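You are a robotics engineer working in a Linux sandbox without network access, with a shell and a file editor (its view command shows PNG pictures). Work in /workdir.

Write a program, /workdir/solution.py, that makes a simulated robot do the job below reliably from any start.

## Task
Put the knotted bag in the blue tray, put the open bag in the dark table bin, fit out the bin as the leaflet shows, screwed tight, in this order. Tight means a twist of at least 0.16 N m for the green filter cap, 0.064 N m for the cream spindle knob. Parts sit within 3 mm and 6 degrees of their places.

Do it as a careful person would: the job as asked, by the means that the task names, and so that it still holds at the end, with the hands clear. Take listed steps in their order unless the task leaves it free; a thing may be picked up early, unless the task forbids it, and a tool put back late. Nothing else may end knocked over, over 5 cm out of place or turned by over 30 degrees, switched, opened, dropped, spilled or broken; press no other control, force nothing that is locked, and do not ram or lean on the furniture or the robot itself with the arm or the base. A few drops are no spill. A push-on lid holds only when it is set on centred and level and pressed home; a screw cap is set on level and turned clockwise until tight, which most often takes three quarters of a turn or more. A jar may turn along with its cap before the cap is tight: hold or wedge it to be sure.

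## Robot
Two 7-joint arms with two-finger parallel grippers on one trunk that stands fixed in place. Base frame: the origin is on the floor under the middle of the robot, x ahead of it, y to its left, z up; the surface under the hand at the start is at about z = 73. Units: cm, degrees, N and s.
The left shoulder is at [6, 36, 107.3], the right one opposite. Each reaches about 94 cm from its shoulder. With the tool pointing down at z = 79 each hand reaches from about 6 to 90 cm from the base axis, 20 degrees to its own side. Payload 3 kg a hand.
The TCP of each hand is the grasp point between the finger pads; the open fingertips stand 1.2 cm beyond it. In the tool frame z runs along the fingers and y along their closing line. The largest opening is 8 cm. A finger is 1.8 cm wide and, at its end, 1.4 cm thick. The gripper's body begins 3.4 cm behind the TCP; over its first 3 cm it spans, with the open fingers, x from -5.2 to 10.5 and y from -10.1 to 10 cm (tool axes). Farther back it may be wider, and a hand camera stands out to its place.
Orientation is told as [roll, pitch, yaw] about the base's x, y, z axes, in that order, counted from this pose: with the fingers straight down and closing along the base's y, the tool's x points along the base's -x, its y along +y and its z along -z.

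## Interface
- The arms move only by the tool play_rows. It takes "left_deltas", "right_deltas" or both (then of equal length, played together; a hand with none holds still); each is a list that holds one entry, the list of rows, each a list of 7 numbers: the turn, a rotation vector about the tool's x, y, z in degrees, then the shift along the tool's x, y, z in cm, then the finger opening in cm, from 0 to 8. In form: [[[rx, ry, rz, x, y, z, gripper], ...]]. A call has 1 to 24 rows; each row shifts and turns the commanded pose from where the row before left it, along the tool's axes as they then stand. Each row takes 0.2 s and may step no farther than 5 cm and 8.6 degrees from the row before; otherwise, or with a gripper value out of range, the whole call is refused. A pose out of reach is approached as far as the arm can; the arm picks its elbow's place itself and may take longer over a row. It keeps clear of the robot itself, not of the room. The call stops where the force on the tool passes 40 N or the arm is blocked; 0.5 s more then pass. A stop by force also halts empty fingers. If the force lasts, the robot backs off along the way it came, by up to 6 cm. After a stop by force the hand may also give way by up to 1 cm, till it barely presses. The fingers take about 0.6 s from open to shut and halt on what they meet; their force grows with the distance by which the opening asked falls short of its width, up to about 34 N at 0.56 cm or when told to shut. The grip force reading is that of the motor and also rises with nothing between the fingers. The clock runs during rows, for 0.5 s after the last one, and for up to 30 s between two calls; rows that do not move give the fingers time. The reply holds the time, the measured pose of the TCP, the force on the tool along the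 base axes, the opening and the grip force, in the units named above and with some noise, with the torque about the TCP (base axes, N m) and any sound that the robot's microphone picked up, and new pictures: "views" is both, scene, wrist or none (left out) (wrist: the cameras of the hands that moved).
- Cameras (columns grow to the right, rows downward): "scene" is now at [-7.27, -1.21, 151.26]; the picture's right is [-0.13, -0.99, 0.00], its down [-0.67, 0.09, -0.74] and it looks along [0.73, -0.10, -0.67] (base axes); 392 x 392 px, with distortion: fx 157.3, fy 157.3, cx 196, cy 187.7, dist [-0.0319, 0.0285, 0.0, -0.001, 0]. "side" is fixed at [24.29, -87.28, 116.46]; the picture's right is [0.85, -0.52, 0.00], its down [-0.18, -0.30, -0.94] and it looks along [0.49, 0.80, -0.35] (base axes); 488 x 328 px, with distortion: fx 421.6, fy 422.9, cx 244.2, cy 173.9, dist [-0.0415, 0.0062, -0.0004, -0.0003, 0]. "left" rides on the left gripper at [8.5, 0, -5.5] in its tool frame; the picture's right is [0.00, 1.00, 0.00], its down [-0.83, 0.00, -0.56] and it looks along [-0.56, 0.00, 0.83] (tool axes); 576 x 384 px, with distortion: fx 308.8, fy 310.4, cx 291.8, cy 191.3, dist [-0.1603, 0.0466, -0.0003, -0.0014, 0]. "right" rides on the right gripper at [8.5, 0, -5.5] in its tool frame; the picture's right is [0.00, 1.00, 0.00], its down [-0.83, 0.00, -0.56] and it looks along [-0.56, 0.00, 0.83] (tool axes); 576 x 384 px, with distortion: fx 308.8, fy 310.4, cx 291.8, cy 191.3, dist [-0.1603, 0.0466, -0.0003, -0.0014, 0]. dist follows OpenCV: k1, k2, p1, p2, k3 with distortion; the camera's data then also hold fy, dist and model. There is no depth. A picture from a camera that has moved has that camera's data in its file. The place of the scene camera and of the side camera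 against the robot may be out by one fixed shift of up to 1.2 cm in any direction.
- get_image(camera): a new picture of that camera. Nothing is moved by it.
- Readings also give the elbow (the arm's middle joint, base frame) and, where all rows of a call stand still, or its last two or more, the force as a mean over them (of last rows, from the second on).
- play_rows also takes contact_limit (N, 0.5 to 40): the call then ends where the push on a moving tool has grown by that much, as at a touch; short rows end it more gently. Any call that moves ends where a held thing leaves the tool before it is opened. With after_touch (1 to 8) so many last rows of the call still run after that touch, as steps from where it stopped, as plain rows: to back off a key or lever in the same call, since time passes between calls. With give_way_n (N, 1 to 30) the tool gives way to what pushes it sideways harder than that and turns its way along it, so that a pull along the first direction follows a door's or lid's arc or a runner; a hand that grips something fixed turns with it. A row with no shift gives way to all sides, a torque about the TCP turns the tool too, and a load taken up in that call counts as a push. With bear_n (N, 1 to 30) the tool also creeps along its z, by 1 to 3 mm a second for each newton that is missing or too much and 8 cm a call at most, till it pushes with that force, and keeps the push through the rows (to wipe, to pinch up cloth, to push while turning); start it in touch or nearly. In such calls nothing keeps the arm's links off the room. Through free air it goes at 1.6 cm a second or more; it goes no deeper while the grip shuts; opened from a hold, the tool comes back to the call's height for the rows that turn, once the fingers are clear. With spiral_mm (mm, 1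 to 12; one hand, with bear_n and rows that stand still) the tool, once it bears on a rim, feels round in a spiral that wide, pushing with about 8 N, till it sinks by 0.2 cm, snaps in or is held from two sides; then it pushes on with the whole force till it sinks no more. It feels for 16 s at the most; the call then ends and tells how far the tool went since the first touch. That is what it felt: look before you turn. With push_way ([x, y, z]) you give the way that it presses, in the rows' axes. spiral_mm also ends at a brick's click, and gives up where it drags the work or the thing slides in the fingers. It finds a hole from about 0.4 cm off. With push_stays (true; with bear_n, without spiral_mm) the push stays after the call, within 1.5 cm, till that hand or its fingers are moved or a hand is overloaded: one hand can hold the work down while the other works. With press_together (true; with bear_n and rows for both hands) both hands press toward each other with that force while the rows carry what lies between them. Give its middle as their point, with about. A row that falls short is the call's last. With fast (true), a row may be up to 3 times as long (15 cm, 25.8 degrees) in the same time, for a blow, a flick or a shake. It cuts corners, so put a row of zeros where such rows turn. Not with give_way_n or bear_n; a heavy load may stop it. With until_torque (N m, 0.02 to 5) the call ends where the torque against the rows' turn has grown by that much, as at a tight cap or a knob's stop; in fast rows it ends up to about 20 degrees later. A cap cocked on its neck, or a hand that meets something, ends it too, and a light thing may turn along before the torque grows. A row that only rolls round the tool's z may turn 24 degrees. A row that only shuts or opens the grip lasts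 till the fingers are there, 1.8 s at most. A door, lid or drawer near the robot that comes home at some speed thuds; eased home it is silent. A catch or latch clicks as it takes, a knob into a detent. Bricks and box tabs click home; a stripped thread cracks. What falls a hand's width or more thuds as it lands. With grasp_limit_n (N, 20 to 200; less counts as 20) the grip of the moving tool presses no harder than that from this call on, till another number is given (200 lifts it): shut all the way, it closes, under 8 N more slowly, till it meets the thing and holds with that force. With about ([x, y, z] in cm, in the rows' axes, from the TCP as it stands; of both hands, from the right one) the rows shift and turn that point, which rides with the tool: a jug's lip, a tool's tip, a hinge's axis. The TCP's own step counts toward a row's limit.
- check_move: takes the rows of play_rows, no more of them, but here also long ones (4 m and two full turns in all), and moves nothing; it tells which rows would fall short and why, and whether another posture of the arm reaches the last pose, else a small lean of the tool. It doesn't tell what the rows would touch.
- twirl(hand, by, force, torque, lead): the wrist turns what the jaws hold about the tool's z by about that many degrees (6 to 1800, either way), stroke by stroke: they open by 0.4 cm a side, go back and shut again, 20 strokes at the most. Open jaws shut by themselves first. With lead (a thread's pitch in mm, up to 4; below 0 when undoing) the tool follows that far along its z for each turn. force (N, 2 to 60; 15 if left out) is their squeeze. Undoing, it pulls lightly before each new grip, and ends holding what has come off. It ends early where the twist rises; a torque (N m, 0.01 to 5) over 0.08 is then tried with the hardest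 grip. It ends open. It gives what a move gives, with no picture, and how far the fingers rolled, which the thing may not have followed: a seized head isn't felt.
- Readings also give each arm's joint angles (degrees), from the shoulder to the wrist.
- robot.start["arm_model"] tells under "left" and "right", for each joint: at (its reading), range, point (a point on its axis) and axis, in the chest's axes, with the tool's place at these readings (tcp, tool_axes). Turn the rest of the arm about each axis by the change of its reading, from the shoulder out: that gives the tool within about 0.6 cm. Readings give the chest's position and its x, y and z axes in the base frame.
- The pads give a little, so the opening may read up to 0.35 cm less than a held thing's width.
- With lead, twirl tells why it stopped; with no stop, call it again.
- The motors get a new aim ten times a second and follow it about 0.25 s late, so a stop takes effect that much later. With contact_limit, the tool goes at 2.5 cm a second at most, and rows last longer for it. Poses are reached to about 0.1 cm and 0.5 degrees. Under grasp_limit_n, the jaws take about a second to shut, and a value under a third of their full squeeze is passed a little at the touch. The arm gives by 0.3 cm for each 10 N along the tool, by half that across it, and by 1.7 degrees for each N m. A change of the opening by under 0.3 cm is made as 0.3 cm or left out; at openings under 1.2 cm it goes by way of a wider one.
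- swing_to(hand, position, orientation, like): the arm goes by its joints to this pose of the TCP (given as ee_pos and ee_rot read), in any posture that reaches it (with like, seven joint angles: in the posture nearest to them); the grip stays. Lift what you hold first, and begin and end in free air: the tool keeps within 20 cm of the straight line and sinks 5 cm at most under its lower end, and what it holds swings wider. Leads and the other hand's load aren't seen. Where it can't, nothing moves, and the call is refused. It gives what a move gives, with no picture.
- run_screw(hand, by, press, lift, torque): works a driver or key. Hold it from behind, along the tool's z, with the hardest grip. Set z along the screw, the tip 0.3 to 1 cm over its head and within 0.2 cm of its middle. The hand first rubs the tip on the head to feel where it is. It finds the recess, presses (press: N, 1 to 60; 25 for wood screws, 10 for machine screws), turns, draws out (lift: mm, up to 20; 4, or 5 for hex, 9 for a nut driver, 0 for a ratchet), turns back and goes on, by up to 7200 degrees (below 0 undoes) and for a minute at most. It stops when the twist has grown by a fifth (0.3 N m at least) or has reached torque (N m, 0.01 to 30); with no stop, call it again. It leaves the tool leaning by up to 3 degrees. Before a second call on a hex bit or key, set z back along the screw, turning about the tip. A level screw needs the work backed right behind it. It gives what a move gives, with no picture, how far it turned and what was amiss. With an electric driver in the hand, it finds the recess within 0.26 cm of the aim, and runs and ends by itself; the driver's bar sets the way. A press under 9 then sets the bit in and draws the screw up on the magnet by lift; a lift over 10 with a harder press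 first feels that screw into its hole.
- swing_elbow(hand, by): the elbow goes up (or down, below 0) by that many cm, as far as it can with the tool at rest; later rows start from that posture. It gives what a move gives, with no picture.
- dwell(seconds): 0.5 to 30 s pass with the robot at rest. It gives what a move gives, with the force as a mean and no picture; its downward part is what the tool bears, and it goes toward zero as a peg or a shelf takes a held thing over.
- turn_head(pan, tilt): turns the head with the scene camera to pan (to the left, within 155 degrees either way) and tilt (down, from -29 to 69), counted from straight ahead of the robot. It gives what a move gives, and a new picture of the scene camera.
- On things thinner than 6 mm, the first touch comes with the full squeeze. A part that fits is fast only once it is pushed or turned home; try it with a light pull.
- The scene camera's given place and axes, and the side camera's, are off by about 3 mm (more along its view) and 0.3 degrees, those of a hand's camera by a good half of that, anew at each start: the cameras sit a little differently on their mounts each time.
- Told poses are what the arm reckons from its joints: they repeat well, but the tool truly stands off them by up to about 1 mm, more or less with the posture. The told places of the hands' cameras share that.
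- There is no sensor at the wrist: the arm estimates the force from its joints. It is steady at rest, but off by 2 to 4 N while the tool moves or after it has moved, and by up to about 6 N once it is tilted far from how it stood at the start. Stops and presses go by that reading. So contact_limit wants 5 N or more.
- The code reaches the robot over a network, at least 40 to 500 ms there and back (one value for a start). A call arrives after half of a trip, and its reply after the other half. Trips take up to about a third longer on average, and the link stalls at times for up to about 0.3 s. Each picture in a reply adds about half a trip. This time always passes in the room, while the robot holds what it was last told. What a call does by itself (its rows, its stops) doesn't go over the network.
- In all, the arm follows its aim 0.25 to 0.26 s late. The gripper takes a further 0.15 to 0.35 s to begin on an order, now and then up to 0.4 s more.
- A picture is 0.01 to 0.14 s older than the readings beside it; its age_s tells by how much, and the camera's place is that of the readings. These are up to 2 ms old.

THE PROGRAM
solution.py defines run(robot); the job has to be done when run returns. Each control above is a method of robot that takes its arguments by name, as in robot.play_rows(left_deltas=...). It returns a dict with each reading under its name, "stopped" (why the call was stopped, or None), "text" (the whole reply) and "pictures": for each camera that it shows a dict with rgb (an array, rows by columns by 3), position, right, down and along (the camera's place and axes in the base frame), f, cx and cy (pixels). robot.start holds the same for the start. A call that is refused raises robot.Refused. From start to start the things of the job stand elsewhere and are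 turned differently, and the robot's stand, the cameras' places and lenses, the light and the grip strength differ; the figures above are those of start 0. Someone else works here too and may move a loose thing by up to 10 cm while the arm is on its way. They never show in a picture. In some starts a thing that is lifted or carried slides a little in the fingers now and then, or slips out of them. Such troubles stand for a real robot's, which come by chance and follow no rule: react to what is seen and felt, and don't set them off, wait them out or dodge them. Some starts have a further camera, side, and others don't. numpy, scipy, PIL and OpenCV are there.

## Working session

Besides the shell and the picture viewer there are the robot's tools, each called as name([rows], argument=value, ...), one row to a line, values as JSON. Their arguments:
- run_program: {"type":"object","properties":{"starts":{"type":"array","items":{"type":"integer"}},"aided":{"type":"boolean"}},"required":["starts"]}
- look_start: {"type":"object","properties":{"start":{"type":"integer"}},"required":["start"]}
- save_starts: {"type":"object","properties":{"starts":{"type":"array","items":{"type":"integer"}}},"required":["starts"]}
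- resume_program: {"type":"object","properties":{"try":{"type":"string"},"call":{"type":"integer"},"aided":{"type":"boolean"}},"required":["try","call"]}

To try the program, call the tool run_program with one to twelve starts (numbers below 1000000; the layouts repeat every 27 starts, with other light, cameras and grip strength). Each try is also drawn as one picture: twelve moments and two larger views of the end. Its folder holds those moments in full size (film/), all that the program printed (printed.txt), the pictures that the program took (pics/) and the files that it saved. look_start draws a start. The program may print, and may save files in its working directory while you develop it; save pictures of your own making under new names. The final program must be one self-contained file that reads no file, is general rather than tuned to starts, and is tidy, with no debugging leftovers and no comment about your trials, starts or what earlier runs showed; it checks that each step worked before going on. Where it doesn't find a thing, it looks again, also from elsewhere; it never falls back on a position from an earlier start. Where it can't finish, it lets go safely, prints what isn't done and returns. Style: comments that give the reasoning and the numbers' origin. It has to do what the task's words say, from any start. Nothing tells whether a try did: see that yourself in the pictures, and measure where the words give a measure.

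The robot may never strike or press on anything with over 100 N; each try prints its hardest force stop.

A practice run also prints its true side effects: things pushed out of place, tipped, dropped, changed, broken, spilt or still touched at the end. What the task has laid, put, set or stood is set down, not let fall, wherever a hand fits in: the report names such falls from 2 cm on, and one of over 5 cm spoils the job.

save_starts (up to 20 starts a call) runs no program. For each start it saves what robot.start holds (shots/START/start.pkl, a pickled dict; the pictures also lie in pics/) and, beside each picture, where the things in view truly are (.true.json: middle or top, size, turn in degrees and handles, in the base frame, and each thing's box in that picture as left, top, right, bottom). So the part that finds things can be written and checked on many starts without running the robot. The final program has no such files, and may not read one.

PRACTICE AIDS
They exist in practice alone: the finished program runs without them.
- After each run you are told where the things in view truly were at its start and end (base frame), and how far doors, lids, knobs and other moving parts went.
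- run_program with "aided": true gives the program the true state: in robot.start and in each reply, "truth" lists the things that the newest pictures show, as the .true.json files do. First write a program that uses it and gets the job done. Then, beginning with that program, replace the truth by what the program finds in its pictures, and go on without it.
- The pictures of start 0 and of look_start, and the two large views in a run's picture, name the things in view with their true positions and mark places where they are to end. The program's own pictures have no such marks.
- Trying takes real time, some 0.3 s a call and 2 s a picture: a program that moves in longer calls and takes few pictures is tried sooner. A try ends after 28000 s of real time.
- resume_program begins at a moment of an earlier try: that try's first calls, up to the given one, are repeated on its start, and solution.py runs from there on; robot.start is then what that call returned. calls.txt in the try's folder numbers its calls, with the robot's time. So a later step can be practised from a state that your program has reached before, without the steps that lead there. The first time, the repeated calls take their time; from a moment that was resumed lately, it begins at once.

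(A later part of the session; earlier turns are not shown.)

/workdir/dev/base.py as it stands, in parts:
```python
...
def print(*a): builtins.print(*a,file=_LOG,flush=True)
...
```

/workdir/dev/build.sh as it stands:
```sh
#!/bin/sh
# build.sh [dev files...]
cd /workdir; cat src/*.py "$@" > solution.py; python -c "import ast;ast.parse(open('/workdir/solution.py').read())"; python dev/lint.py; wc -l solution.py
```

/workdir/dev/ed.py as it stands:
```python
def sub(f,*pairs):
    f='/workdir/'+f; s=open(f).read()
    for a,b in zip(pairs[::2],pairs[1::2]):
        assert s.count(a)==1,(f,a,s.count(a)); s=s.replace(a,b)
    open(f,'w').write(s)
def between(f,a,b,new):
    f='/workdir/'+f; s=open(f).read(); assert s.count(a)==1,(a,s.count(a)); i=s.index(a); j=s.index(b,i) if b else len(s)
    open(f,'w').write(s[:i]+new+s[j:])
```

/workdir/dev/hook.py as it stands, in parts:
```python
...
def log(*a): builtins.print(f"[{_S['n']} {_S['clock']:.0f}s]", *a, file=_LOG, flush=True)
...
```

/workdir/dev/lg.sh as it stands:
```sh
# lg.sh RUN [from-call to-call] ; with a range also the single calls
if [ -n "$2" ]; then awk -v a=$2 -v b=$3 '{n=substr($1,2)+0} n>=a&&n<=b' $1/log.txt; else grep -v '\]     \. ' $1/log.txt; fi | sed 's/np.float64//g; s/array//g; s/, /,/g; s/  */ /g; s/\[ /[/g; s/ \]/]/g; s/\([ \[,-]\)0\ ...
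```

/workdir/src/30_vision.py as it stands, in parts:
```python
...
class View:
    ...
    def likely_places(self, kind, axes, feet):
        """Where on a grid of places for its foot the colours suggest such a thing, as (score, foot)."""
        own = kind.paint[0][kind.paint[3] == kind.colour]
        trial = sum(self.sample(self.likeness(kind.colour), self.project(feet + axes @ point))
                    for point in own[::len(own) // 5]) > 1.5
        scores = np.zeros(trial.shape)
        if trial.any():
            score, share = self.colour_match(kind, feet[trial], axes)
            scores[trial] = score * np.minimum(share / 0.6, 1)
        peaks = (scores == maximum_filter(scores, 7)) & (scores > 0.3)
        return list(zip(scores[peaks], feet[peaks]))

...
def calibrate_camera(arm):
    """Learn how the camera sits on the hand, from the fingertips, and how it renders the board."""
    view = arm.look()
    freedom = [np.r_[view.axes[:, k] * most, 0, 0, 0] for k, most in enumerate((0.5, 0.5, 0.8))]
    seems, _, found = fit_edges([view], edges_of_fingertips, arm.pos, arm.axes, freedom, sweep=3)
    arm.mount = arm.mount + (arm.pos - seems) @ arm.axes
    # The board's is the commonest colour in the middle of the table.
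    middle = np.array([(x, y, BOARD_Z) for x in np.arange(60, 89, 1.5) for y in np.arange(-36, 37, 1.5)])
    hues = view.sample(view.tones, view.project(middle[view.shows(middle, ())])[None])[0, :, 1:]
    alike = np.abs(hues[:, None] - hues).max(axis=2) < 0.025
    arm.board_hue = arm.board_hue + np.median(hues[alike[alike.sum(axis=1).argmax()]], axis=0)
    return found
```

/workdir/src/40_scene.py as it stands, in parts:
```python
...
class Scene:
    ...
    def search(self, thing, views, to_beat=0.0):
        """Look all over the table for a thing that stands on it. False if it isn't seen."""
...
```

```bash
cd /workdir; grep -il "leant\|thud\|crack" runs/045_*/log.txt | tr '\n' ' '; echo; python - <<'E'
import glob,re,numpy as np
for d in sorted(glob.glob('runs/045_*')):
    L=open(d+'/log.txt').read().split('\n'); out=[]; T=[]
    for i,l in enumerate(L):
        if 'torques' in l: T.append((l.split('torques ')[1].split(' [')[0],np.sort([float(x) for x in re.findall(r'\((-?[\d.]+)\)',l)])[-3:].mean(),i))
    for a,b in zip(T[::2],T[1::2]): out.append(f"{a[0].split()[1][0]}{a[0].split()[2][:-2]}:{b[1]-a[1]:.2f}".replace('0.','.'))
    i=[t[2] for t in T if 'cap' in t[0]][-1]
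    z=[re.search(r'\d+ \[([^\]]*)\]',x.split('] ',1)[1]).group(1).split()[2] for x in L[i+1:i+5] if ']     . ' in x]
    print(d[-3:],*out,z)
E
W=130 sh dev/lg.sh runs/045_start326 | grep -B4 -A0 TROUBLE | head -8;  W=130 sh dev/lg.sh runs/045_start326 | grep "make_out" | head -3
```

```text
runs/045_start332/log.txt 
324 c560:.54 k2145:.25 k2240:.33 k2145:.06 k2230:.23 ['93.71', '92.38']
325 c540:.34 c705:.52 k2160:.13 k2235:.33 k2150:.23 k2230:.13 ['93.49', '92.14']
326 c540:.37 k2160:.20 k2235:.22 k2160:.27 ['93.5', '92.25']
329 c585:.40 k2160:.26 k2200:.10 k2145:.11 k2230:.24 ['93.62', '92.15']
330 c560:.30 c730:.37 k2145:.22 k2230:.28 k2150:.04 k2230:.17 ['93.66', '92.27']
332 c560:.51 k2145:.04 k2230:.40 k2150:.04 k2230:-.01 ['93.76', '92.16']
333 c560:.39 k2160:.32 k2145:.21 k2230:.31 ['93.53', '92.18']
335 c560:.40 k2170:.43 k2160:.38 ['93.58', '92.16']
336 c560:.50 k2145:.11 k2230:.20 k2315:.19 k2150:.13 k2230:.09 ['93.55', '92.34']
338 c560:.51 k2145:.07 k2230:.13 k2150:.15 k2230:.17 k2310:.35 ['93.64', '92.28']
339 c540:.44 k2145:.18 k2230:.29 k2150:.20 k2230:.38 ['93.49', '92.38']
342 c560:.45 k2160:.27 k2150:.00 k2230:.23 k2310:.28 ['93.6', '92.28']
[68 154s] fit lid 1 merit -.62 edges .14 [84.57 23.65 73.86] d [.57 -.35 -.04] 
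[68 154s] fit lid 1 merit -.46 edges .20 [89.43 30.79 73.88] d [-.57 .79 -.02] 
[68 154s] fit lid 1 merit -.35 edges .24 [84.99 -1.33 73.91] d [-1.01 -.33 .01] 
[68 154s] search lid False {'to_beat': .1} .2s
[68 154s] TROUBLE the lid is no longer where it was
[78 173s] make_out lid 4 ((0.47),([82.49,26.46,73.78]),([-.,-., 1.])) ((0.47),([82.5 ,26.45,73.77]),([-.,-., 1.])) 2.8s 
[83 189s] make_out lid 2 [82.48 26.45 75.58] ((0.46),([82.53,26.34,73.73]),([-.,-., 1.])) ((0.46),([82.53,26.34,73.73]),([-.,-., 1
```

View /workdir/runs/045_start332/film.png

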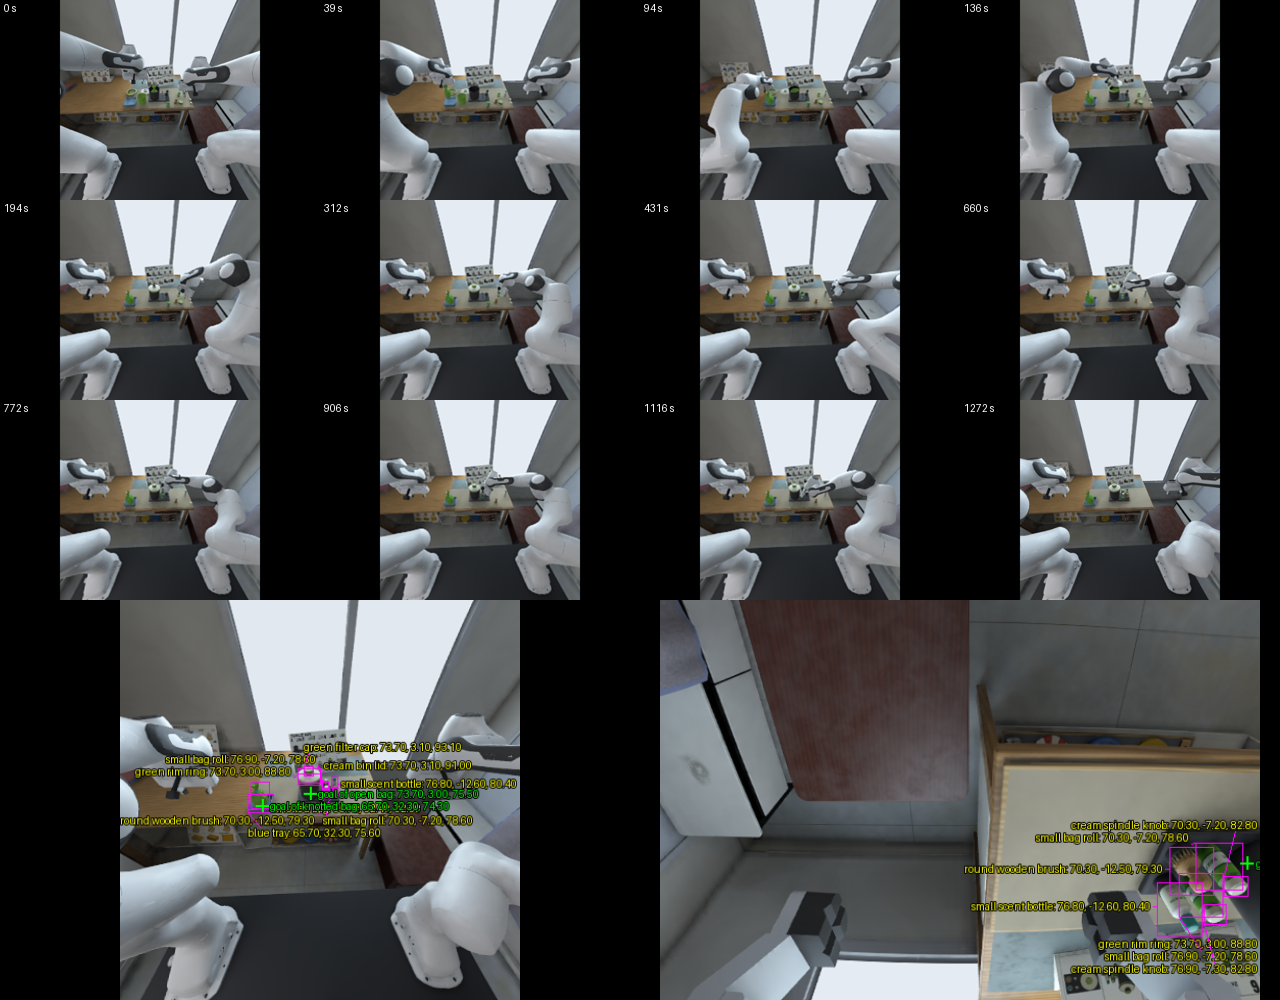

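```bash
cd /workdir; python - <<'E'
import glob,re,numpy as np
for d in sorted(glob.glob('runs/045_*')):
    L=open(d+'/log.txt').read().split('\n'); out=[]; n=0
    for i,l in enumerate(L):
        if 'STEP spindle' in l: out.append('|')
        if 'torques spindle' in l:
            n+=1
            if n%2==0: out.append(','.join(re.search(r' w ([\d.]+)',x).group(1)[2:].ljust(2,'0') for x in L[i-7:i]))
    if d[-3:] in ('332','336','330','329','325'): print(d[-3:],*out)
E
grep -i "leant\|thud\|crack" runs/045_start332/log.txt | sed 's/.* w /w /' | cut -c1-200; grep "inserted filter off\|fit filter 1" runs/045_start332/log.txt | tail -2 | cut -c1-120; cat dev/t26.py
```

```text
325 | 59,63,69,73,76,76,72 57,63,68,72,74,76,73 | 69,73,76,76,73,69,63 68,73,74,76,73,69,63
329 | 73,73,70,67,64,58,58 73,73,70,67,61,58,58 | 64,64,67,73,73,73,73 58,61,67,70,73,73,73
330 | 62,62,62,62,65,70,74 69,65,58,62,65,70,74 | 74,74,74,74,70,65,60 70,74,74,74,70,65,60
332 | 73,73,73,73,73,73,73 57,60,67,70,73,73,73 | 73,73,76,73,67,64,57 73,73,73,73,67,64,57
336 | 74,74,74,74,75,74,70 59,63,68,74,75,74,72 59,65,68,74,75,74,72 | 74,74,74,74,68,63,57 72,74,74,74,68,65,57
w 0.0 heard: thud stopped in row 12 (right hand): the held thing left the tool; the commanded pose is now the measured one
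[93 183s]   inserted filter off [0.13 0.04 0.19] feels 2
[97 188s]   fit filter 1 merit 0.75 edges 0.80 [73.19  3.38 92.  ] d [ 0.07 -0.01  0.21] 
# true total turn of each knob, with the test readings
from lib import *
import re
for run in sorted(glob.glob('../runs/'+sys.argv[1])):
    d=pickle.load(open(run+'/views.pkl','rb')); L=open(run+'/log.txt').read().split('\n'); tests=[]; W=[]
    for l in L:
        m=re.search(r'\] w (\S+)',l)
        if m: W.append(float(m[1]))
        if 'torques spindle' in l: tests.append((int(l[1:].split()[0]),float(l.split('knob')[1].split()[0]),np.array(re.findall(r'float64\((.*?)\)',l),float),W[-7:]))
    for step in (8,9):
        R=[r for r in d['rec'] if r['step']==step]
        if not any(r["held"] for r in R): continue
        k=max(i for i,r in enumerate(R) if r["held"]); R=R[k:]
        def kn(r):
            T=[t for t in r['truth'] if t['name']=='cream spindle knob' and np.linalg.norm(np.array(t['centre'][:2])-R[-1]['pos'][:2])<3]
            return T and T[0]
        a,b=kn(R[0]),kn(R[-1]); T=[t for t in tests if R[0]['n']<t[0]<R[-1]['n']]
        print(run[-3:],step,round((a['yaw']-b['yaw']-2130+180)%360+2130-180),b['centre'][2],b['foot_top_z'],*[f"| {y[1]:.0f} {np.mean(np.sort(y[2])[-3:]-np.sort(x[2])[-3:]):.2f} {[round(100*w-200) for w in y[3]]}" for x,y in zip(T[::2],T[1::2])])
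```

```bash
cd /workdir; grep -h calib runs/045_*/log.txt runs/039_*/log.txt runs/025_*/log.txt | sed 's/.*calib [a-z]* \[[^]]*\] //' | cut -c1-4 | sort | uniq -c | head -5 | tr '\n' ';'; echo; cat src/00_head.py; grep -n "#" src/20_things.py src/50_plan.py | sed 's/^src.//; s/:  */: /' | sed 's/^[^#]*#/#/' | cut -c1-140; grep -n -i "start [0-9]\|trial\|earlier run\|debug\|truth\|open(\|pickle\|TODO" src/*.py
```

```text
      1 0.76;      1 0.77;      2 0.78;      2 0.79;      1 0.80;
"""Change the bag of a table bin and fit the bin out as its leaflet shows.

Order of work: knotted bag into the tray, open bag into the bin, then the leaflet's steps: rim
ring, lid, charcoal filter, filter cap (screwed), two bag rolls, two spindle knobs (screwed),
brush and scent bottle.

Every thing has a small model (outline and colours). It is found by colour in pictures of the
hand cameras and pinned down by fitting the model's edges. The same models are the obstacles
from which each grip, each carrying height and each screwing stroke is chosen.

Units are cm, degrees, N and N m; places are in the robot's base frame unless said otherwise.
"""

import collections
import copy
import functools
import itertools

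import cv2
import numpy as np
from scipy.ndimage import grey_opening, maximum_filter
from scipy.spatial.transform import Rotation
# ---------------------------------------------------------------- the things
# the work board is 9 mm thick
# the part of the table that the hands reach
# the board as counted from the bin, less 5 cm at its edges
# Ranges of log brightness, log(green / red) and log(green / blue), each less that of the beige
# board in the same picture, which takes out exposure and colour cast. Measured on the parts.
# Each face is a cone: outward * radius + upward * height = level. Solve for the line of sight.
# Of the two crossings, this is the one where the face looks toward the eye.
# A wall shows as two lines, where the line of sight grazes it.
# All sizes were measured in close pictures of the parts. The bin's frame has its origin under
# the middle of the drum; its y axis points from the sockets to the drum.
# the same at both ends
# length: degrees from the start of the thread to its end; lead: cm for each turn; twist: what the
# task calls tight. The lid turns along under its cap at about 0.018 N m for each N that presses
# it down, so 25 N hold it against well over twice that twist. The knob is squeezed lightly: then
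# the pads slip at about 0.4 N m, which spares its thread.
# no place while it is in a hand or lost
# its middle when a grip on it was last planned
# the thing that it stands in or on, if any
# how far it has been screwed on
# it may lean: the ring can lie over the board's edge, and so can what fell
# ------------------------------------------------------------------ planning
# The fingers reach into the drum or pass closely over what lies under the part.
# pos and axes: the tool's pose in the part's frame; pitch and yaw: the tool's at the seat.
# Let go with its edge on the board, a part rights itself from half the lean that would topple it.
# Where the leaning hand would meet the board first, the part is let go a few mm early.
# a large part may find no other room
# The next grip leans toward the part's top. Without room for that, it takes one move more.
# The closing line has to be level: square to the part's axis, or along it from end to end.
# The room that the part takes is better told in its own frame than by upright columns.
# The tips' lowest edge presses 5.2 cm from the middle: over the lid's foot, lest it tip.
src/30_vision.py:106:        trial = sum(self.sample(self.likeness(kind.colour), self.project(feet + axes @ point))
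src/30_vision.py:108:        scores = np.zeros(trial.shape)
src/30_vision.py:109:        if trial.any():
src/30_vision.py:110:            score, share = self.colour_match(kind, feet[trial], axes)
src/30_vision.py:111:            scores[trial] = score * np.minimum(share / 0.6, 1)
```

```bash
cd /workdir; python - <<'E'
exec(open('/workdir/dev/ed.py').read())
sub('src/30_vision.py','''    arm.mount = arm.mount + (arm.pos - seems) @ arm.axes
''','''    if found > 0.5:
        arm.mount = arm.mount + (arm.pos - seems) @ arm.axes
''','''axis=0)
    return found
''','''axis=0)
''')
s=open('src/30_vision.py').read()
import re
s=re.sub(r'\btrial\b','tinted',s).replace("\n                    for point in own[","\n                     for point in own[")
open('src/30_vision.py','w').write(s)
E
sh dev/build.sh; python -c "import ast;ast.parse(open('solution.py').read())"; awk 'length>120' solution.py | wc -l; grep -c "development only" solution.py; tail -6 solution.py; cp solution.py dev/final_candidate.py
```

```text
1730 solution.py
0
0

def run(robot):
    job = Job(robot)
    left_over = job.run()
    job.withdraw()
    print("Not done: " + ", ".join(part.name for part in left_over) if left_over else "All parts are in place.")
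```

run_program(starts=[343,347,348,354,355,358,361,364,368,372,373,377])

```text
start 343: the program ran to its end; ended at 1369 s after 657 calls; force stops 0; side effects: none; picture: runs/046_start343/film.png
truly, at the start (base frame, cm): knotted bag middle [73.1, 3.5, 83.8], turned -90.0 degrees; carry tray top [65.6, 32.2, 74.3], turned -90.0 degrees; open bag middle [65.6, 18.0, 78.6]; green rim ring middle [83.6, 31.7, 75.0], turned -90.0 degrees; cream bin lid middle [85.1, 16.3, 75.7], turned -90.0 degrees; charcoal filter middle [56.4, -9.6, 75.0], turned -94.0 degrees; small bag roll middle [68.5, -19.1, 77.0], turned -18.0 degrees; small bag roll middle [74.7, -31.2, 77.0], turned 177.0 degrees; round wooden brush middle [62.7, -40.9, 77.7], turned -15.0 degrees; small scent bottle middle [74.6, -36.0, 78.8], turned -90.0 degrees; green filter cap middle [62.6, -28.0, 75.2], turned -90.0 degrees; cream spindle knob middle [61.5, -21.7, 74.8], turned 165.0 degrees; cream spindle knob middle [83.3, -40.4, 74.8], turned -92.0 degrees; blue tray middle [65.6, 32.2, 75.6], turned -90.0 degrees; dark table bin middle [73.1, -2.0, 81.2], turned -90.0 degrees; beige work board middle [74.1, -1.5, 73.4], turned -90.0 degrees
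truly, at the end (base frame, cm): knotted bag middle [64.7, 32.4, 82.6], turned -114.0 degrees; carry tray top [65.7, 32.2, 74.3], turned -90.0 degrees; open bag middle [72.7, 2.3, 80.2]; dark table bin top [73.4, 3.2, 75.5], turned -91.0 degrees; green rim ring middle [73.3, 3.3, 88.8], turned -92.0 degrees; cream bin lid middle [73.3, 3.4, 91.0], turned -137.0 degrees; charcoal filter middle [73.2, 3.4, 92.9], turned 167.0 degrees; small bag roll middle [69.9, -7.0, 78.6], turned -20.0 degrees; small bag roll middle [76.5, -7.0, 78.6], turned -35.0 degrees; round wooden brush middle [69.7, -12.2, 79.3], turned -15.0 degrees; small scent bottle middle [76.4, -12.5, 80.4], turned -90.0 degrees; green filter cap middle [73.3, 3.4, 93.1], turned 43.0 degrees; cream spindle knob middle [76.5, -7.1, 82.8], turned 27.0 degrees; cream spindle knob middle [69.9, -6.9, 82.8], turned -56.0 degrees; blue tray middle [65.7, 32.2, 75.6], turned -90.0 degrees
Trouble with the knotted bag: the knotted bag left the fingers.
Trouble with the spindle knob: the spindle knob is no longer where it was.
All parts are in place.

start 347: the program ran to its end; ended at 1198 s after 639 calls; force stops 0; side effects: none; picture: runs/046_start347/film.png
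truly, at the start (base frame, cm): knotted bag middle [73.1, -1.5, 83.8], turned -90.0 degrees; carry tray top [65.6, 27.2, 74.3], turned -90.0 degrees; open bag middle [65.6, 13.0, 78.6]; green rim ring middle [82.3, 32.5, 75.0], turned 5.0 degrees; cream bin lid middle [85.1, 11.3, 75.7], turned -90.0 degrees; charcoal filter middle [62.6, -25.0, 75.0], turned -90.0 degrees; small bag roll middle [59.9, -18.6, 77.0], turned 114.0 degrees; small bag roll middle [75.6, -33.0, 77.0], turned -90.0 degrees; round wooden brush middle [64.6, -41.0, 77.7], turned -90.0 degrees; small scent bottle middle [73.4, -39.9, 78.8], turned 81.0 degrees; green filter cap middle [62.6, -33.0, 75.2], turned -90.0 degrees; cream spindle knob middle [70.6, -25.7, 74.8], turned -35.0 degrees; cream spindle knob middle [68.6, -33.0, 74.8], turned -90.0 degrees; blue tray middle [65.6, 27.2, 75.6], turned -90.0 degrees; dark table bin middle [73.1, -7.0, 81.2], turned -90.0 degrees; beige work board middle [74.1, -6.5, 73.4], turned -90.0 degrees
truly, at the end (base frame, cm): knotted bag middle [65.7, 27.1, 82.6], turned -90.0 degrees; carry tray top [65.7, 27.2, 74.3], turned -90.0 degrees; open bag middle [74.1, -0.9, 80.2]; green rim ring middle [73.4, -1.7, 88.8], turned -8.0 degrees; cream bin lid middle [73.4, -1.6, 91.0], turned -150.0 degrees; small bag roll middle [76.5, -12.0, 78.6], turned 128.0 degrees; small bag roll middle [69.9, -11.9, 78.6], turned 37.0 degrees; round wooden brush middle [69.8, -17.2, 79.3], turned -81.0 degrees; small scent bottle middle [76.2, -17.3, 80.4], turned 81.0 degrees; green filter cap middle [73.4, -1.6, 93.1], turned -145.0 degrees; cream spindle knob middle [69.8, -11.9, 82.8], turned -50.0 degrees; cream spindle knob middle [76.4, -12.0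, 82.8], turned 163.0 degrees; blue tray middle [65.7, 27.2, 75.6], turned -90.0 degrees
Trouble with the bag roll: the bag roll is no longer where it was.
All parts are in place.

start 348: the program ran to its end; ended at 1276 s after 630 calls; force stops 0; side effects: none; picture: runs/046_start348/film.png
truly, at the start (base frame, cm): knotted bag middle [73.1, 3.5, 83.8], turned -90.0 degrees; carry tray top [65.6, 32.2, 74.3], turned -90.0 degrees; open bag middle [65.6, 18.0, 78.6]; green rim ring middle [82.8, 35.4, 75.0], turned -177.0 degrees; cream bin lid middle [85.1, 16.3, 75.7], turned -90.0 degrees; charcoal filter middle [57.2, -15.6, 75.0], turned -40.0 degrees; small bag roll middle [75.6, -20.0, 77.0], turned -90.0 degrees; small bag roll middle [75.6, -28.0, 77.0], turned -90.0 degrees; round wooden brush middle [63.5, -39.0, 77.7], turned -84.0 degrees; small scent bottle middle [72.0, -33.4, 78.8], turned -109.0 degrees; green filter cap middle [69.6, -21.3, 75.2], turned 89.0 degrees; cream spindle knob middle [58.7, -2.8, 74.8], turned -114.0 degrees; cream spindle knob middle [76.7, -41.1, 74.8], turned 45.0 degrees; blue tray middle [65.6, 32.2, 75.6], turned -90.0 degrees; dark table bin middle [73.1, -2.0, 81.2], turned -90.0 degrees; beige work board middle [74.1, -1.5, 73.4], turned -90.0 degrees
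truly, at the end (base frame, cm): knotted bag middle [65.8, 32.2, 82.6], turned -90.0 degrees; open bag middle [73.6, 1.8, 80.2]; dark table bin top [73.7, 2.7, 75.5], turned -93.0 degrees; green rim ring middle [73.6, 2.7, 88.8], turned 167.0 degrees; cream bin lid middle [73.6, 2.7, 91.0], turned -133.0 degrees; charcoal filter middle [73.5, 2.7, 92.9], turned -136.0 degrees; small bag roll middle [70.0, -7.4, 78.6], turned -107.0 degrees; small bag roll middle [76.4, -7.7, 78.6], turned -63.0 degrees; round wooden brush middle [69.6, -12.6, 79.3], turned -84.0 degrees; small scent bottle middle [76.2, -13.0, 80.4], turned -109.0 degrees; green filter cap middle [73.6, 2.7, 93.1], turned -144.0 degrees; cream spindle knob middle [76.5, -7.6, 82.8], turned 44.0 degrees; cream spindle knob middle [69.9, -7.3, 82.8], turned 34.0 degrees; blue tray middle [65.7, 32.2, 75.6], turned -90.0 degrees
All parts are in place.

start 354: the program ran to its end; ended at 1118 s after 639 calls; force stops 0; side effects: none; picture: runs/046_start354/film.png
truly, at the start (base frame, cm): knotted bag middle [73.1, 8.5, 83.8], turned -90.0 degrees; carry tray top [65.6, 37.2, 74.3], turned -90.0 degrees; open bag middle [65.6, 23.0, 78.6]; green rim ring middle [85.0, 45.8, 74.8], turned -57.0 degrees; cream bin lid middle [85.1, 21.3, 75.7], turned -90.0 degrees; charcoal filter middle [57.2, -8.0, 75.0], turned -47.0 degrees; small bag roll middle [87.7, -10.3, 77.0], turned 6.0 degrees; small bag roll middle [74.3, -23.8, 77.0], turned -12.0 degrees; round wooden brush middle [64.6, -31.0, 77.7], turned -90.0 degrees; small scent bottle middle [74.6, -31.0, 78.8], turned -90.0 degrees; green filter cap middle [62.6, -23.0, 75.2], turned -90.0 degrees; cream spindle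 knob middle [57.2, -16.9, 74.8], turned 157.0 degrees; cream spindle knob middle [70.5, -16.5, 74.8], turned -69.0 degrees; blue tray middle [65.6, 37.2, 75.6], turned -90.0 degrees; dark table bin middle [73.1, 3.0, 81.2], turned -90.0 degrees; beige work board middle [74.1, 3.5, 73.4], turned -90.0 degrees
truly, at the end (base frame, cm): knotted bag middle [65.7, 37.3, 82.6], turned -90.0 degrees; carry tray top [65.7, 37.3, 74.3], turned -90.0 degrees; open bag middle [72.5, 7.9, 80.2]; green rim ring middle [73.4, 8.6, 88.8], turned -57.0 degrees; cream bin lid middle [73.4, 8.6, 91.0], turned -138.0 degrees; charcoal filter middle [73.3, 8.7, 92.9], turned -13.0 degrees; small bag roll middle [76.5, -1.7, 78.6], turned 49.0 degrees; small bag roll middle [70.0, -1.5, 78.6], turned -8.0 degrees; round wooden brush middle [69.8, -6.9, 79.3], turned -75.0 degrees; small scent bottle middle [76.4, -6.9, 80.4], turned -90.0 degrees; green filter cap middle [73.4, 8.6, 93.1], turned 23.0 degrees; cream spindle knob middle [76.5, -1.7, 82.8], turned 135.0 degrees; cream spindle knob middle [69.9, -1.6, 82.8], turned -86.0 degrees; blue tray middle [65.7, 37.3, 75.6], turned -90.0 degrees
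All parts are in place.

start 355: the program ran to its end; ended at 1239 s after 637 calls; force stops 1, the hardest at 54 N; side effects: none; picture: runs/046_start355/film.png
truly, at the start (base frame, cm): knotted bag middle [73.1, 3.5, 83.8], turned -90.0 degrees; carry tray top [65.6, 32.2, 74.3], turned -90.0 degrees; open bag middle [65.6, 18.0, 78.6]; green rim ring middle [86.6, 41.2, 74.8], turned -41.0 degrees; cream bin lid middle [85.1, 16.3, 75.7], turned -90.0 degrees; charcoal filter middle [66.0, -19.7, 75.0], turned 164.0 degrees; small bag roll middle [56.7, -18.5, 77.0], turned 144.0 degrees; small bag roll middle [75.6, -28.0, 77.0], turned -90.0 degrees; round wooden brush middle [68.1, -40.3, 77.7], turned -101.0 degrees; small scent bottle middle [74.6, -36.0, 78.8], turned -90.0 degrees; green filter cap middle [62.6, -28.0, 75.2], turned -90.0 degrees; cream spindle knob middle [71.5, -19.1, 74.8], turned -176.0 degrees; cream spindle knob middle [68.6, -28.0, 74.8], turned -90.0 degrees; blue tray middle [65.6, 32.2, 75.6], turned -90.0 degrees; dark table bin middle [73.1, -2.0, 81.2], turned -90.0 degrees
truly, at the end (base frame, cm): knotted bag middle [65.7, 32.1, 82.6], turned -90.0 degrees; carry tray top [65.7, 32.2, 74.3], turned -90.0 degrees; open bag middle [72.5, 2.6, 80.2]; dark table bin top [73.4, 3.3, 75.5], turned -91.0 degrees; green rim ring middle [73.4, 3.4, 88.8], turned -54.0 degrees; cream bin lid middle [73.3, 3.4, 91.0], turned -151.0 degrees; charcoal filter middle [73.2, 3.4, 92.9], turned 112.0 degrees; small bag roll middle [76.5, -7.0, 78.6], turned 143.0 degrees; small bag roll middle [70.0, -6.9, 78.6], turned -127.0 degrees; round wooden brush middle [69.9, -12.0, 79.3], turned -101.0 degrees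; small scent bottle middle [76.4, -12.3, 80.4], turned -90.0 degrees; green filter cap middle [73.3, 3.4, 93.1], turned -1.0 degrees; cream spindle knob middle [70.0, -6.8, 82.8], turned -160.0 degrees; cream spindle knob middle [76.6, -7.0, 82.8], turned 108.0 degrees; blue tray middle [65.7, 32.2, 75.6], turned -90.0 degrees
All parts are in place.

start 358: the program ran to its end; ended at 1247 s after 632 calls; force stops 0; side effects: none; picture: runs/046_start358/film.png
truly, at the start (base frame, cm): knotted bag middle [73.1, 8.5, 83.8], turned -90.0 degrees; carry tray top [65.6, 37.2, 74.3], turned -90.0 degrees; open bag middle [65.6, 23.0, 78.6]; green rim ring middle [84.0, 42.2, 75.0], turned -73.0 degrees; cream bin lid middle [85.1, 21.3, 75.7], turned -90.0 degrees; charcoal filter middle [60.0, -12.2, 75.0], turned -144.0 degrees; small bag roll middle [84.9, -10.6, 77.0], turned 179.0 degrees; small bag roll middle [75.6, -23.0, 77.0], turned -90.0 degrees; round wooden brush middle [67.1, -35.7, 77.7], turned 111.0 degrees; small scent bottle middle [74.1, -28.3, 78.8], turned 80.0 degrees; green filter cap middle [62.6, -23.0, 75.2], turned -90.0 degrees; cream spindle knob middle [68.6, -15.0, 74.8], turned -90.0 degrees; cream spindle knob middle [68.6, -23.0, 74.8], turned -90.0 degrees; blue tray middle [65.6, 37.2, 75.6], turned -90.0 degrees; dark table bin middle [73.1, 3.0, 81.2], turned -90.0 degrees; beige work board middle [74.1, 3.5, 73.4], turned -90.0 degrees
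truly, at the end (base frame, cm): knotted bag middle [65.7, 37.3, 82.6], turned -90.0 degrees; carry tray top [65.7, 37.2, 74.3], turned -90.0 degrees; open bag middle [72.9, 7.3, 80.2]; green rim ring middle [73.5, 8.4, 88.8], turned -82.0 degrees; cream bin lid middle [73.6, 8.4, 91.0], turned 147.0 degrees; charcoal filter middle [73.6, 8.5, 92.9], turned -155.0 degrees; small bag roll middle [70.1, -1.8, 78.6], turned -158.0 degrees; small bag roll middle [76.6, -2.0, 78.6], turned -66.0 degrees; round wooden brush middle [69.9, -7.0, 79.3], turned 111.0 degrees; small scent bottle middle [76.5, -7.4, 80.4], turned 80.0 degrees; green filter cap middle [73.6, 8.4, 93.1], turned -54.0 degrees; cream spindle knob middle [70.0, -1.8, 82.8], turned -70.0 degrees; cream spindle knob middle [76.6, -2.0, 82.8], turned 88.0 degrees; blue tray middle [65.7, 37.2, 75.6], turned -90.0 degrees
All parts are in place.

start 361: the program ran to its end; ended at 1408 s after 676 calls; force stops 0; side effects: none; picture: runs/046_start361/film.png
truly, at the start (base frame, cm): knotted bag middle [73.1, 3.5, 83.8], turned -90.0 degrees; carry tray top [65.6, 32.2, 74.3], turned -90.0 degrees; open bag middle [65.6, 18.0, 78.6]; green rim ring middle [85.9, 38.4, 75.0], turned -63.0 degrees; cream bin lid middle [85.1, 16.3, 75.7], turned -90.0 degrees; charcoal filter middle [57.3, -21.0, 75.0], turned -24.0 degrees; small bag roll middle [75.6, -20.0, 77.0], turned -90.0 degrees; small bag roll middle [70.8, -30.6, 77.0], turned 167.0 degrees; round wooden brush middle [64.6, -36.0, 77.7], turned -90.0 degrees; small scent bottle middle [72.7, -36.4, 78.8], turned 22.0 degrees; green filter cap middle [62.6, -28.0, 75.2], turned -90.0 degrees; cream spindle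 knob middle [62.5, -14.8, 74.8], turned -156.0 degrees; cream spindle knob middle [70.9, -25.5, 74.8], turned 170.0 degrees; blue tray middle [65.6, 32.2, 75.6], turned -90.0 degrees; dark table bin middle [73.1, -2.0, 81.2], turned -90.0 degrees; beige work board middle [74.1, -1.5, 73.4], turned -90.0 degrees
truly, at the end (base frame, cm): knotted bag middle [65.7, 32.2, 82.6], turned -90.0 degrees; carry tray top [65.7, 32.2, 74.3], turned -90.0 degrees; open bag middle [73.1, 2.5, 80.2]; dark table bin top [73.5, 3.2, 75.5], turned -92.0 degrees; green rim ring middle [73.4, 3.3, 88.8], turned -114.0 degrees; cream bin lid middle [73.3, 3.3, 91.0], turned 77.0 degrees; charcoal filter middle [73.4, 3.3, 93.0], turned 92.0 degrees; small bag roll middle [69.9, -6.8, 78.6], turned -97.0 degrees; small bag roll middle [76.4, -7.2, 78.6], turned 179.0 degrees; round wooden brush middle [69.6, -12.0, 79.3], turned -65.0 degrees; small scent bottle middle [76.2, -12.4, 80.4], turned 21.0 degrees; green filter cap middle [73.3, 3.3, 93.1], turned -117.0 degrees; cream spindle knob middle [76.4, -7.1, 82.8], turned 88.0 degrees; cream spindle knob middle [69.8, -6.8, 82.8], turned 53.0 degrees; blue tray middle [65.7, 32.2, 75.6], turned -90.0 degrees
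All parts are in place.

start 364: the program ran to its end; ended at 1378 s after 727 calls; force stops 0; side effects: none; picture: runs/046_start364/film.png
truly, at the start (base frame, cm): knotted bag middle [73.1, 3.5, 83.8], turned -90.0 degrees; carry tray top [65.6, 32.2, 74.3], turned -90.0 degrees; open bag middle [65.6, 18.0, 78.6]; green rim ring middle [85.3, 37.3, 75.0], turned 56.0 degrees; cream bin lid middle [85.1, 16.3, 75.7], turned -90.0 degrees; charcoal filter middle [60.0, -18.8, 75.0], turned 95.0 degrees; small bag roll middle [58.7, -8.8, 77.0], turned -77.0 degrees; small bag roll middle [75.6, -28.0, 77.0], turned -90.0 degrees; round wooden brush middle [64.6, -36.0, 77.7], turned -90.0 degrees; small scent bottle middle [70.6, -28.5, 78.8], turned -72.0 degrees; green filter cap middle [62.6, -28.0, 75.2], turned -90.0 degrees; cream spindle knob middle [68.6, -20.0, 74.8], turned -90.0 degrees; cream spindle knob middle [72.1, -41.5, 74.8], turned 29.0 degrees; blue tray middle [65.6, 32.2, 75.6], turned -90.0 degrees; dark table bin middle [73.1, -2.0, 81.2], turned -90.0 degrees
truly, at the end (base frame, cm): knotted bag middle [65.7, 32.2, 82.6], turned -90.0 degrees; carry tray top [65.7, 32.2, 74.3], turned -90.0 degrees; open bag middle [72.7, 2.3, 80.2]; dark table bin top [73.4, 3.2, 75.5], turned -92.0 degrees; green rim ring middle [73.4, 3.3, 88.8], turned -8.0 degrees; cream bin lid middle [73.4, 3.3, 91.0], turned 74.0 degrees; charcoal filter middle [73.4, 3.4, 92.9], turned -140.0 degrees; small bag roll middle [76.4, -7.1, 78.6], turned -74.0 degrees; small bag roll middle [69.9, -6.8, 78.6], turned -167.0 degrees; round wooden brush middle [69.6, -12.1, 79.3], turned 165.0 degrees; small scent bottle middle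 [76.2, -12.4, 80.4], turned -72.0 degrees; green filter cap middle [73.4, 3.3, 93.1], turned -120.0 degrees; cream spindle knob middle [69.8, -6.9, 82.8], turned 159.0 degrees; cream spindle knob middle [76.4, -7.1, 82.8], turned 76.0 degrees; blue tray middle [65.7, 32.2, 75.6], turned -90.0 degrees
Trouble with the spindle knob: the spindle knob left the fingers.
Trouble with the brush: the brush left the fingers.
All parts are in place.

start 368: the program ran to its end; ended at 1164 s after 601 calls; force stops 0; side effects: none; picture: runs/046_start368/film.png
truly, at the start (base frame, cm): knotted bag middle [73.1, -6.5, 83.8], turned -90.0 degrees; carry tray top [65.6, 22.2, 74.3], turned -90.0 degrees; open bag middle [65.6, 8.0, 78.6]; green rim ring middle [82.4, 31.3, 74.7], turned 83.0 degrees; cream bin lid middle [85.1, 6.3, 75.7], turned -90.0 degrees; charcoal filter middle [60.6, -24.3, 75.0], turned 109.0 degrees; small bag roll middle [75.6, -30.0, 77.0], turned -90.0 degrees; small bag roll middle [75.6, -38.0, 77.0], turned -90.0 degrees; round wooden brush middle [61.9, -49.9, 77.7], turned 1.0 degrees; small scent bottle middle [74.6, -46.0, 78.8], turned -90.0 degrees; green filter cap middle [68.6, -31.3, 75.2], turned 85.0 degrees; cream spindle knob middle [58.3, -30.7, 74.8], turned 98.0 degrees; cream spindle knob middle [71.2, -51.6, 74.8], turned -13.0 degrees; blue tray middle [65.6, 22.2, 75.6], turned -90.0 degrees; dark table bin middle [73.1, -12.0, 81.2], turned -90.0 degrees; beige work board middle [74.1, -11.5, 73.4], turned -90.0 degrees
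truly, at the end (base frame, cm): knotted bag middle [65.5, 22.0, 82.6], turned -96.0 degrees; carry tray top [65.7, 22.2, 74.3], turned -90.0 degrees; open bag middle [74.0, -6.5, 80.2]; green rim ring middle [73.3, -6.6, 88.8], turned 15.0 degrees; cream bin lid middle [73.2, -6.6, 91.0], turned 82.0 degrees; charcoal filter middle [73.1, -6.6, 92.9], turned -64.0 degrees; small bag roll middle [69.9, -16.7, 78.6], turned -111.0 degrees; small bag roll middle [76.3, -16.9, 78.6], turned -93.0 degrees; round wooden brush middle [69.6, -21.9, 79.3], turned 2.0 degrees; small scent bottle middle [76.3, -22.2, 80.4], turned -90.0 degrees; green filter cap middle [73.2, -6.6, 93.1], turned 63.0 degrees; cream spindle knob middle [69.8, -16.6, 82.8], turned 96.0 degrees; cream spindle knob middle [76.4, -16.8, 82.8], turned 21.0 degrees; blue tray middle [65.7, 22.2, 75.6], turned -90.0 degrees
All parts are in place.

start 372: the program ran to its end; ended at 1211 s after 611 calls; force stops 0; side effects: none; picture: runs/046_start372/film.png
truly, at the start (base frame, cm): knotted bag middle [73.1, 3.5, 83.8], turned -90.0 degrees; carry tray top [65.6, 32.2, 74.3], turned -90.0 degrees; open bag middle [65.6, 18.0, 78.6]; green rim ring middle [85.7, 38.4, 75.0], turned 82.0 degrees; cream bin lid middle [85.1, 16.3, 75.7], turned -90.0 degrees; charcoal filter middle [85.1, -16.0, 75.0], turned -105.0 degrees; small bag roll middle [56.1, -17.0, 77.0], turned 31.0 degrees; small bag roll middle [75.6, -28.0, 77.0], turned -90.0 degrees; round wooden brush middle [67.2, -39.5, 77.7], turned -88.0 degrees; small scent bottle middle [74.6, -36.0, 78.8], turned -90.0 degrees; green filter cap middle [62.6, -28.0, 75.2], turned -90.0 degrees; cream spindle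 knob middle [61.3, -22.5, 74.8], turned 165.0 degrees; cream spindle knob middle [74.9, -41.4, 74.8], turned -165.0 degrees; blue tray middle [65.6, 32.2, 75.6], turned -90.0 degrees
truly, at the end (base frame, cm): knotted bag middle [65.7, 32.3, 82.6], turned -91.0 degrees; open bag middle [73.1, 2.4, 80.2]; dark table bin top [73.7, 3.2, 75.5], turned -91.0 degrees; green rim ring middle [73.8, 3.2, 88.8], turned 62.0 degrees; cream bin lid middle [73.8, 3.2, 91.0], turned -148.0 degrees; charcoal filter middle [73.7, 3.2, 92.9], turned -157.0 degrees; small bag roll middle [70.3, -7.0, 78.6], turned 15.0 degrees; small bag roll middle [76.8, -7.0, 78.6], turned -96.0 degrees; round wooden brush middle [70.2, -12.2, 79.3], turned -88.0 degrees; small scent bottle middle [76.8, -12.3, 80.4], turned -90.0 degrees; green filter cap middle [73.8, 3.2, 93.1], turned 27.0 degrees; cream spindle knob middle [76.8, -7.1, 82.8], turned 163.0 degrees; cream spindle knob middle [70.2, -6.9, 82.8], turned -152.0 degrees; blue tray middle [65.7, 32.2, 75.6], turned -90.0 degrees
All parts are in place.

start 373: the program ran to its end; ended at 1198 s after 590 calls; force stops 1, the hardest at 63 N; side effects: none; picture: runs/046_start373/film.png
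truly, at the start (base frame, cm): knotted bag middle [73.1, 3.5, 83.8], turned -90.0 degrees; carry tray top [65.6, 32.2, 74.3], turned -90.0 degrees; open bag middle [65.6, 18.0, 78.6]; green rim ring middle [83.1, 34.7, 75.0], turned 124.0 degrees; cream bin lid middle [85.1, 16.3, 75.7], turned -90.0 degrees; charcoal filter middle [57.2, -41.3, 75.0], turned 27.0 degrees; small bag roll middle [65.2, -20.8, 77.0], turned 55.0 degrees; small bag roll middle [72.4, -29.8, 77.0], turned 139.0 degrees; round wooden brush middle [64.1, -40.4, 77.7], turned -166.0 degrees; small scent bottle middle [74.6, -36.0, 78.8], turned -90.0 degrees; green filter cap middle [62.6, -28.0, 75.2], turned -90.0 degrees; cream spindle knob middle [57.4, -18.6, 74.8], turned -20.0 degrees; cream spindle knob middle [75.6, -41.6, 74.8], turned 96.0 degrees; blue tray middle [65.6, 32.2, 75.6], turned -90.0 degrees; dark table bin middle [73.1, -2.0, 81.2], turned -90.0 degrees; beige work board middle [74.1, -1.5, 73.4], turned -90.0 degrees
truly, at the end (base frame, cm): knotted bag middle [65.7, 32.2, 82.6], turned -90.0 degrees; carry tray top [65.7, 32.2, 74.3], turned -90.0 degrees; open bag middle [73.1, 2.1, 80.2]; dark table bin top [73.7, 3.1, 75.5], turned -91.0 degrees; green rim ring middle [73.7, 3.1, 88.8], turned 104.0 degrees; cream bin lid middle [73.7, 3.1, 91.0], turned -149.0 degrees; charcoal filter middle [73.6, 3.2, 92.9], turned -80.0 degrees; small bag roll middle [70.4, -7.1, 78.6], turned 56.0 degrees; small bag roll middle [76.9, -7.1, 78.6], turned 137.0 degrees; round wooden brush middle [70.3, -12.3, 79.3], turned -165.0 degrees; small scent bottle middle [76.8, -12.5, 80.4], turned -91.0 degrees; green filter cap middle [73.7, 3.1, 93.1], turned 25.0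 degrees; cream spindle knob middle [76.9, -7.2, 82.8], turned -22.0 degrees; cream spindle knob middle [70.3, -7.1, 82.8], turned 100.0 degrees; blue tray middle [65.7, 32.2, 75.6], turned -90.0 degrees
All parts are in place.

start 377: the program ran to its end; ended at 1835 s after 886 calls; force stops 0; side effects: none; picture: runs/046_start377/film.png
truly, at the start (base frame, cm): knotted bag middle [78.1, 8.5, 83.8], turned -90.0 degrees; carry tray top [70.6, 37.2, 74.3], turned -90.0 degrees; open bag middle [70.6, 23.0, 78.6]; green rim ring middle [88.8, 44.3, 75.0], turned -171.0 degrees; cream bin lid middle [90.1, 21.3, 75.7], turned -90.0 degrees; charcoal filter middle [67.6, -15.0, 75.0], turned -90.0 degrees; small bag roll middle [80.6, -15.0, 77.0], turned -90.0 degrees; small bag roll middle [80.6, -23.0, 77.0], turned -90.0 degrees; round wooden brush middle [69.6, -31.0, 77.7], turned -90.0 degrees; small scent bottle middle [79.6, -31.0, 78.8], turned -90.0 degrees; green filter cap middle [67.6, -23.0, 75.2], turned -90.0 degrees; cream spindle knob middle [64.0, -8.2, 74.8], turned -7.0 degrees; cream spindle knob middle [73.8, -17.6, 74.8], turned 16.0 degrees; blue tray middle [70.6, 37.2, 75.6], turned -90.0 degrees; dark table bin middle [78.1, 3.0, 81.2], turned -90.0 degrees; beige work board middle [79.1, 3.5, 73.4], turned -90.0 degrees
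truly, at the end (base frame, cm): knotted bag middle [70.7, 37.1, 82.6], turned -91.0 degrees; carry tray top [70.7, 37.2, 74.3], turned -90.0 degrees; open bag middle [79.0, 7.3, 80.2]; dark table bin top [78.3, 8.0, 75.5], turned -92.0 degrees; green rim ring middle [78.4, 8.2, 88.8], turned 177.0 degrees; cream bin lid middle [78.4, 8.1, 91.0], turned -136.0 degrees; charcoal filter middle [78.4, 8.2, 92.9], turned 144.0 degrees; small bag roll middle [81.2, -2.3, 78.6], turned -68.0 degrees; small bag roll middle [74.7, -2.1, 78.6], turned 33.0 degrees; round wooden brush middle [74.6, -7.3, 79.3], turned -75.0 degrees; small scent bottle middle [81.1, -7.6, 80.4], turned -90.0 degrees; green filter cap middle [78.4, 8.1, 93.1], turned 155.0 degrees; cream spindle knob middle [74.7, -2.1, 82.8], turned 12.0 degrees; cream spindle knob middle [81.3, -2.3, 82.8], turned 4.0 degrees; blue tray middle [70.7, 37.2, 75.6], turned -90.0 degrees
Trouble with the filter cap: the filter cap left the fingers.
All parts are in place.
```

```bash
cd /workdir; for s in 355 373; do echo == $s; ls runs/046_start$s; grep -v "s play_rows$" runs/046_start$s/calls.txt | cut -c1-140 | head -8; awk '{d=$2-p; p=$2; if ($1>=110 && $1<=185) printf "%d:%.1f ", $1, d}' runs/046_start$s/calls.txt; echo; done
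```

```text
== 355
calls.txt
film
film.png
pics
printed.txt
solution.py
110:4.4 111:0.9 112:2.2 113:0.9 114:1.0 115:2.0 116:5.7 117:1.5 118:0.9 119:2.9 120:0.9 121:1.2 122:0.9 123:3.1 124:1.6 125:1.4 126:1.8 127:4.9 128:1.1 129:5.3 130:1.8 131:4.9 132:1.1 133:5.3 134:2.0 135:4.9 136:1.1 137:5.7 138:1.8 139:4.9 140:1.1 141:5.6 142:1.0 143:0.9 144:0.9 145:0.9 146:0.9 147:0.9 148:1.9 149:1.8 150:1.5 151:0.9 152:0.9 153:0.9 154:0.9 155:0.9 156:1.1 157:1.7 158:1.4 159:2.9 160:1.1 161:0.9 162:1.9 163:1.1 164:1.5 165:1.1 166:0.9 167:3.6 168:0.9 169:3.2 170:0.9 171:2.4 172:1.8 173:5.7 174:1.3 175:0.9 176:2.6 177:0.9 178:1.3 179:0.9 180:5.4 181:3.1 182:1.6 183:1.1 184:1.5 185:1.1 
== 373
calls.txt
film
film.png
pics
printed.txt
solution.py
110:1.3 111:5.7 112:1.6 113:0.9 114:2.9 115:0.8 116:1.2 117:3.0 118:1.7 119:1.5 120:1.8 121:4.8 122:1.1 123:5.7 124:1.6 125:4.9 126:1.1 127:5.3 128:1.7 129:4.9 130:1.1 131:5.4 132:1.8 133:4.9 134:1.1 135:5.5 136:0.9 137:0.9 138:0.9 139:0.8 140:0.9 141:0.8 142:1.9 143:2.2 144:1.4 145:0.9 146:0.9 147:0.9 148:0.9 149:0.8 150:1.1 151:1.7 152:1.5 153:1.0 154:1.5 155:1.5 156:0.9 157:3.9 158:0.8 159:3.1 160:0.9 161:2.0 162:1.3 163:5.6 164:1.1 165:0.8 166:2.8 167:0.8 168:1.3 169:0.9 170:0.8 171:0.9 172:0.9 173:5.4 174:3.2 175:1.6 176:1.1 177:1.5 178:1.0 179:0.9 180:2.3 181:0.9 182:3.1 183:0.9 184:2.2 185:0.8 
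```

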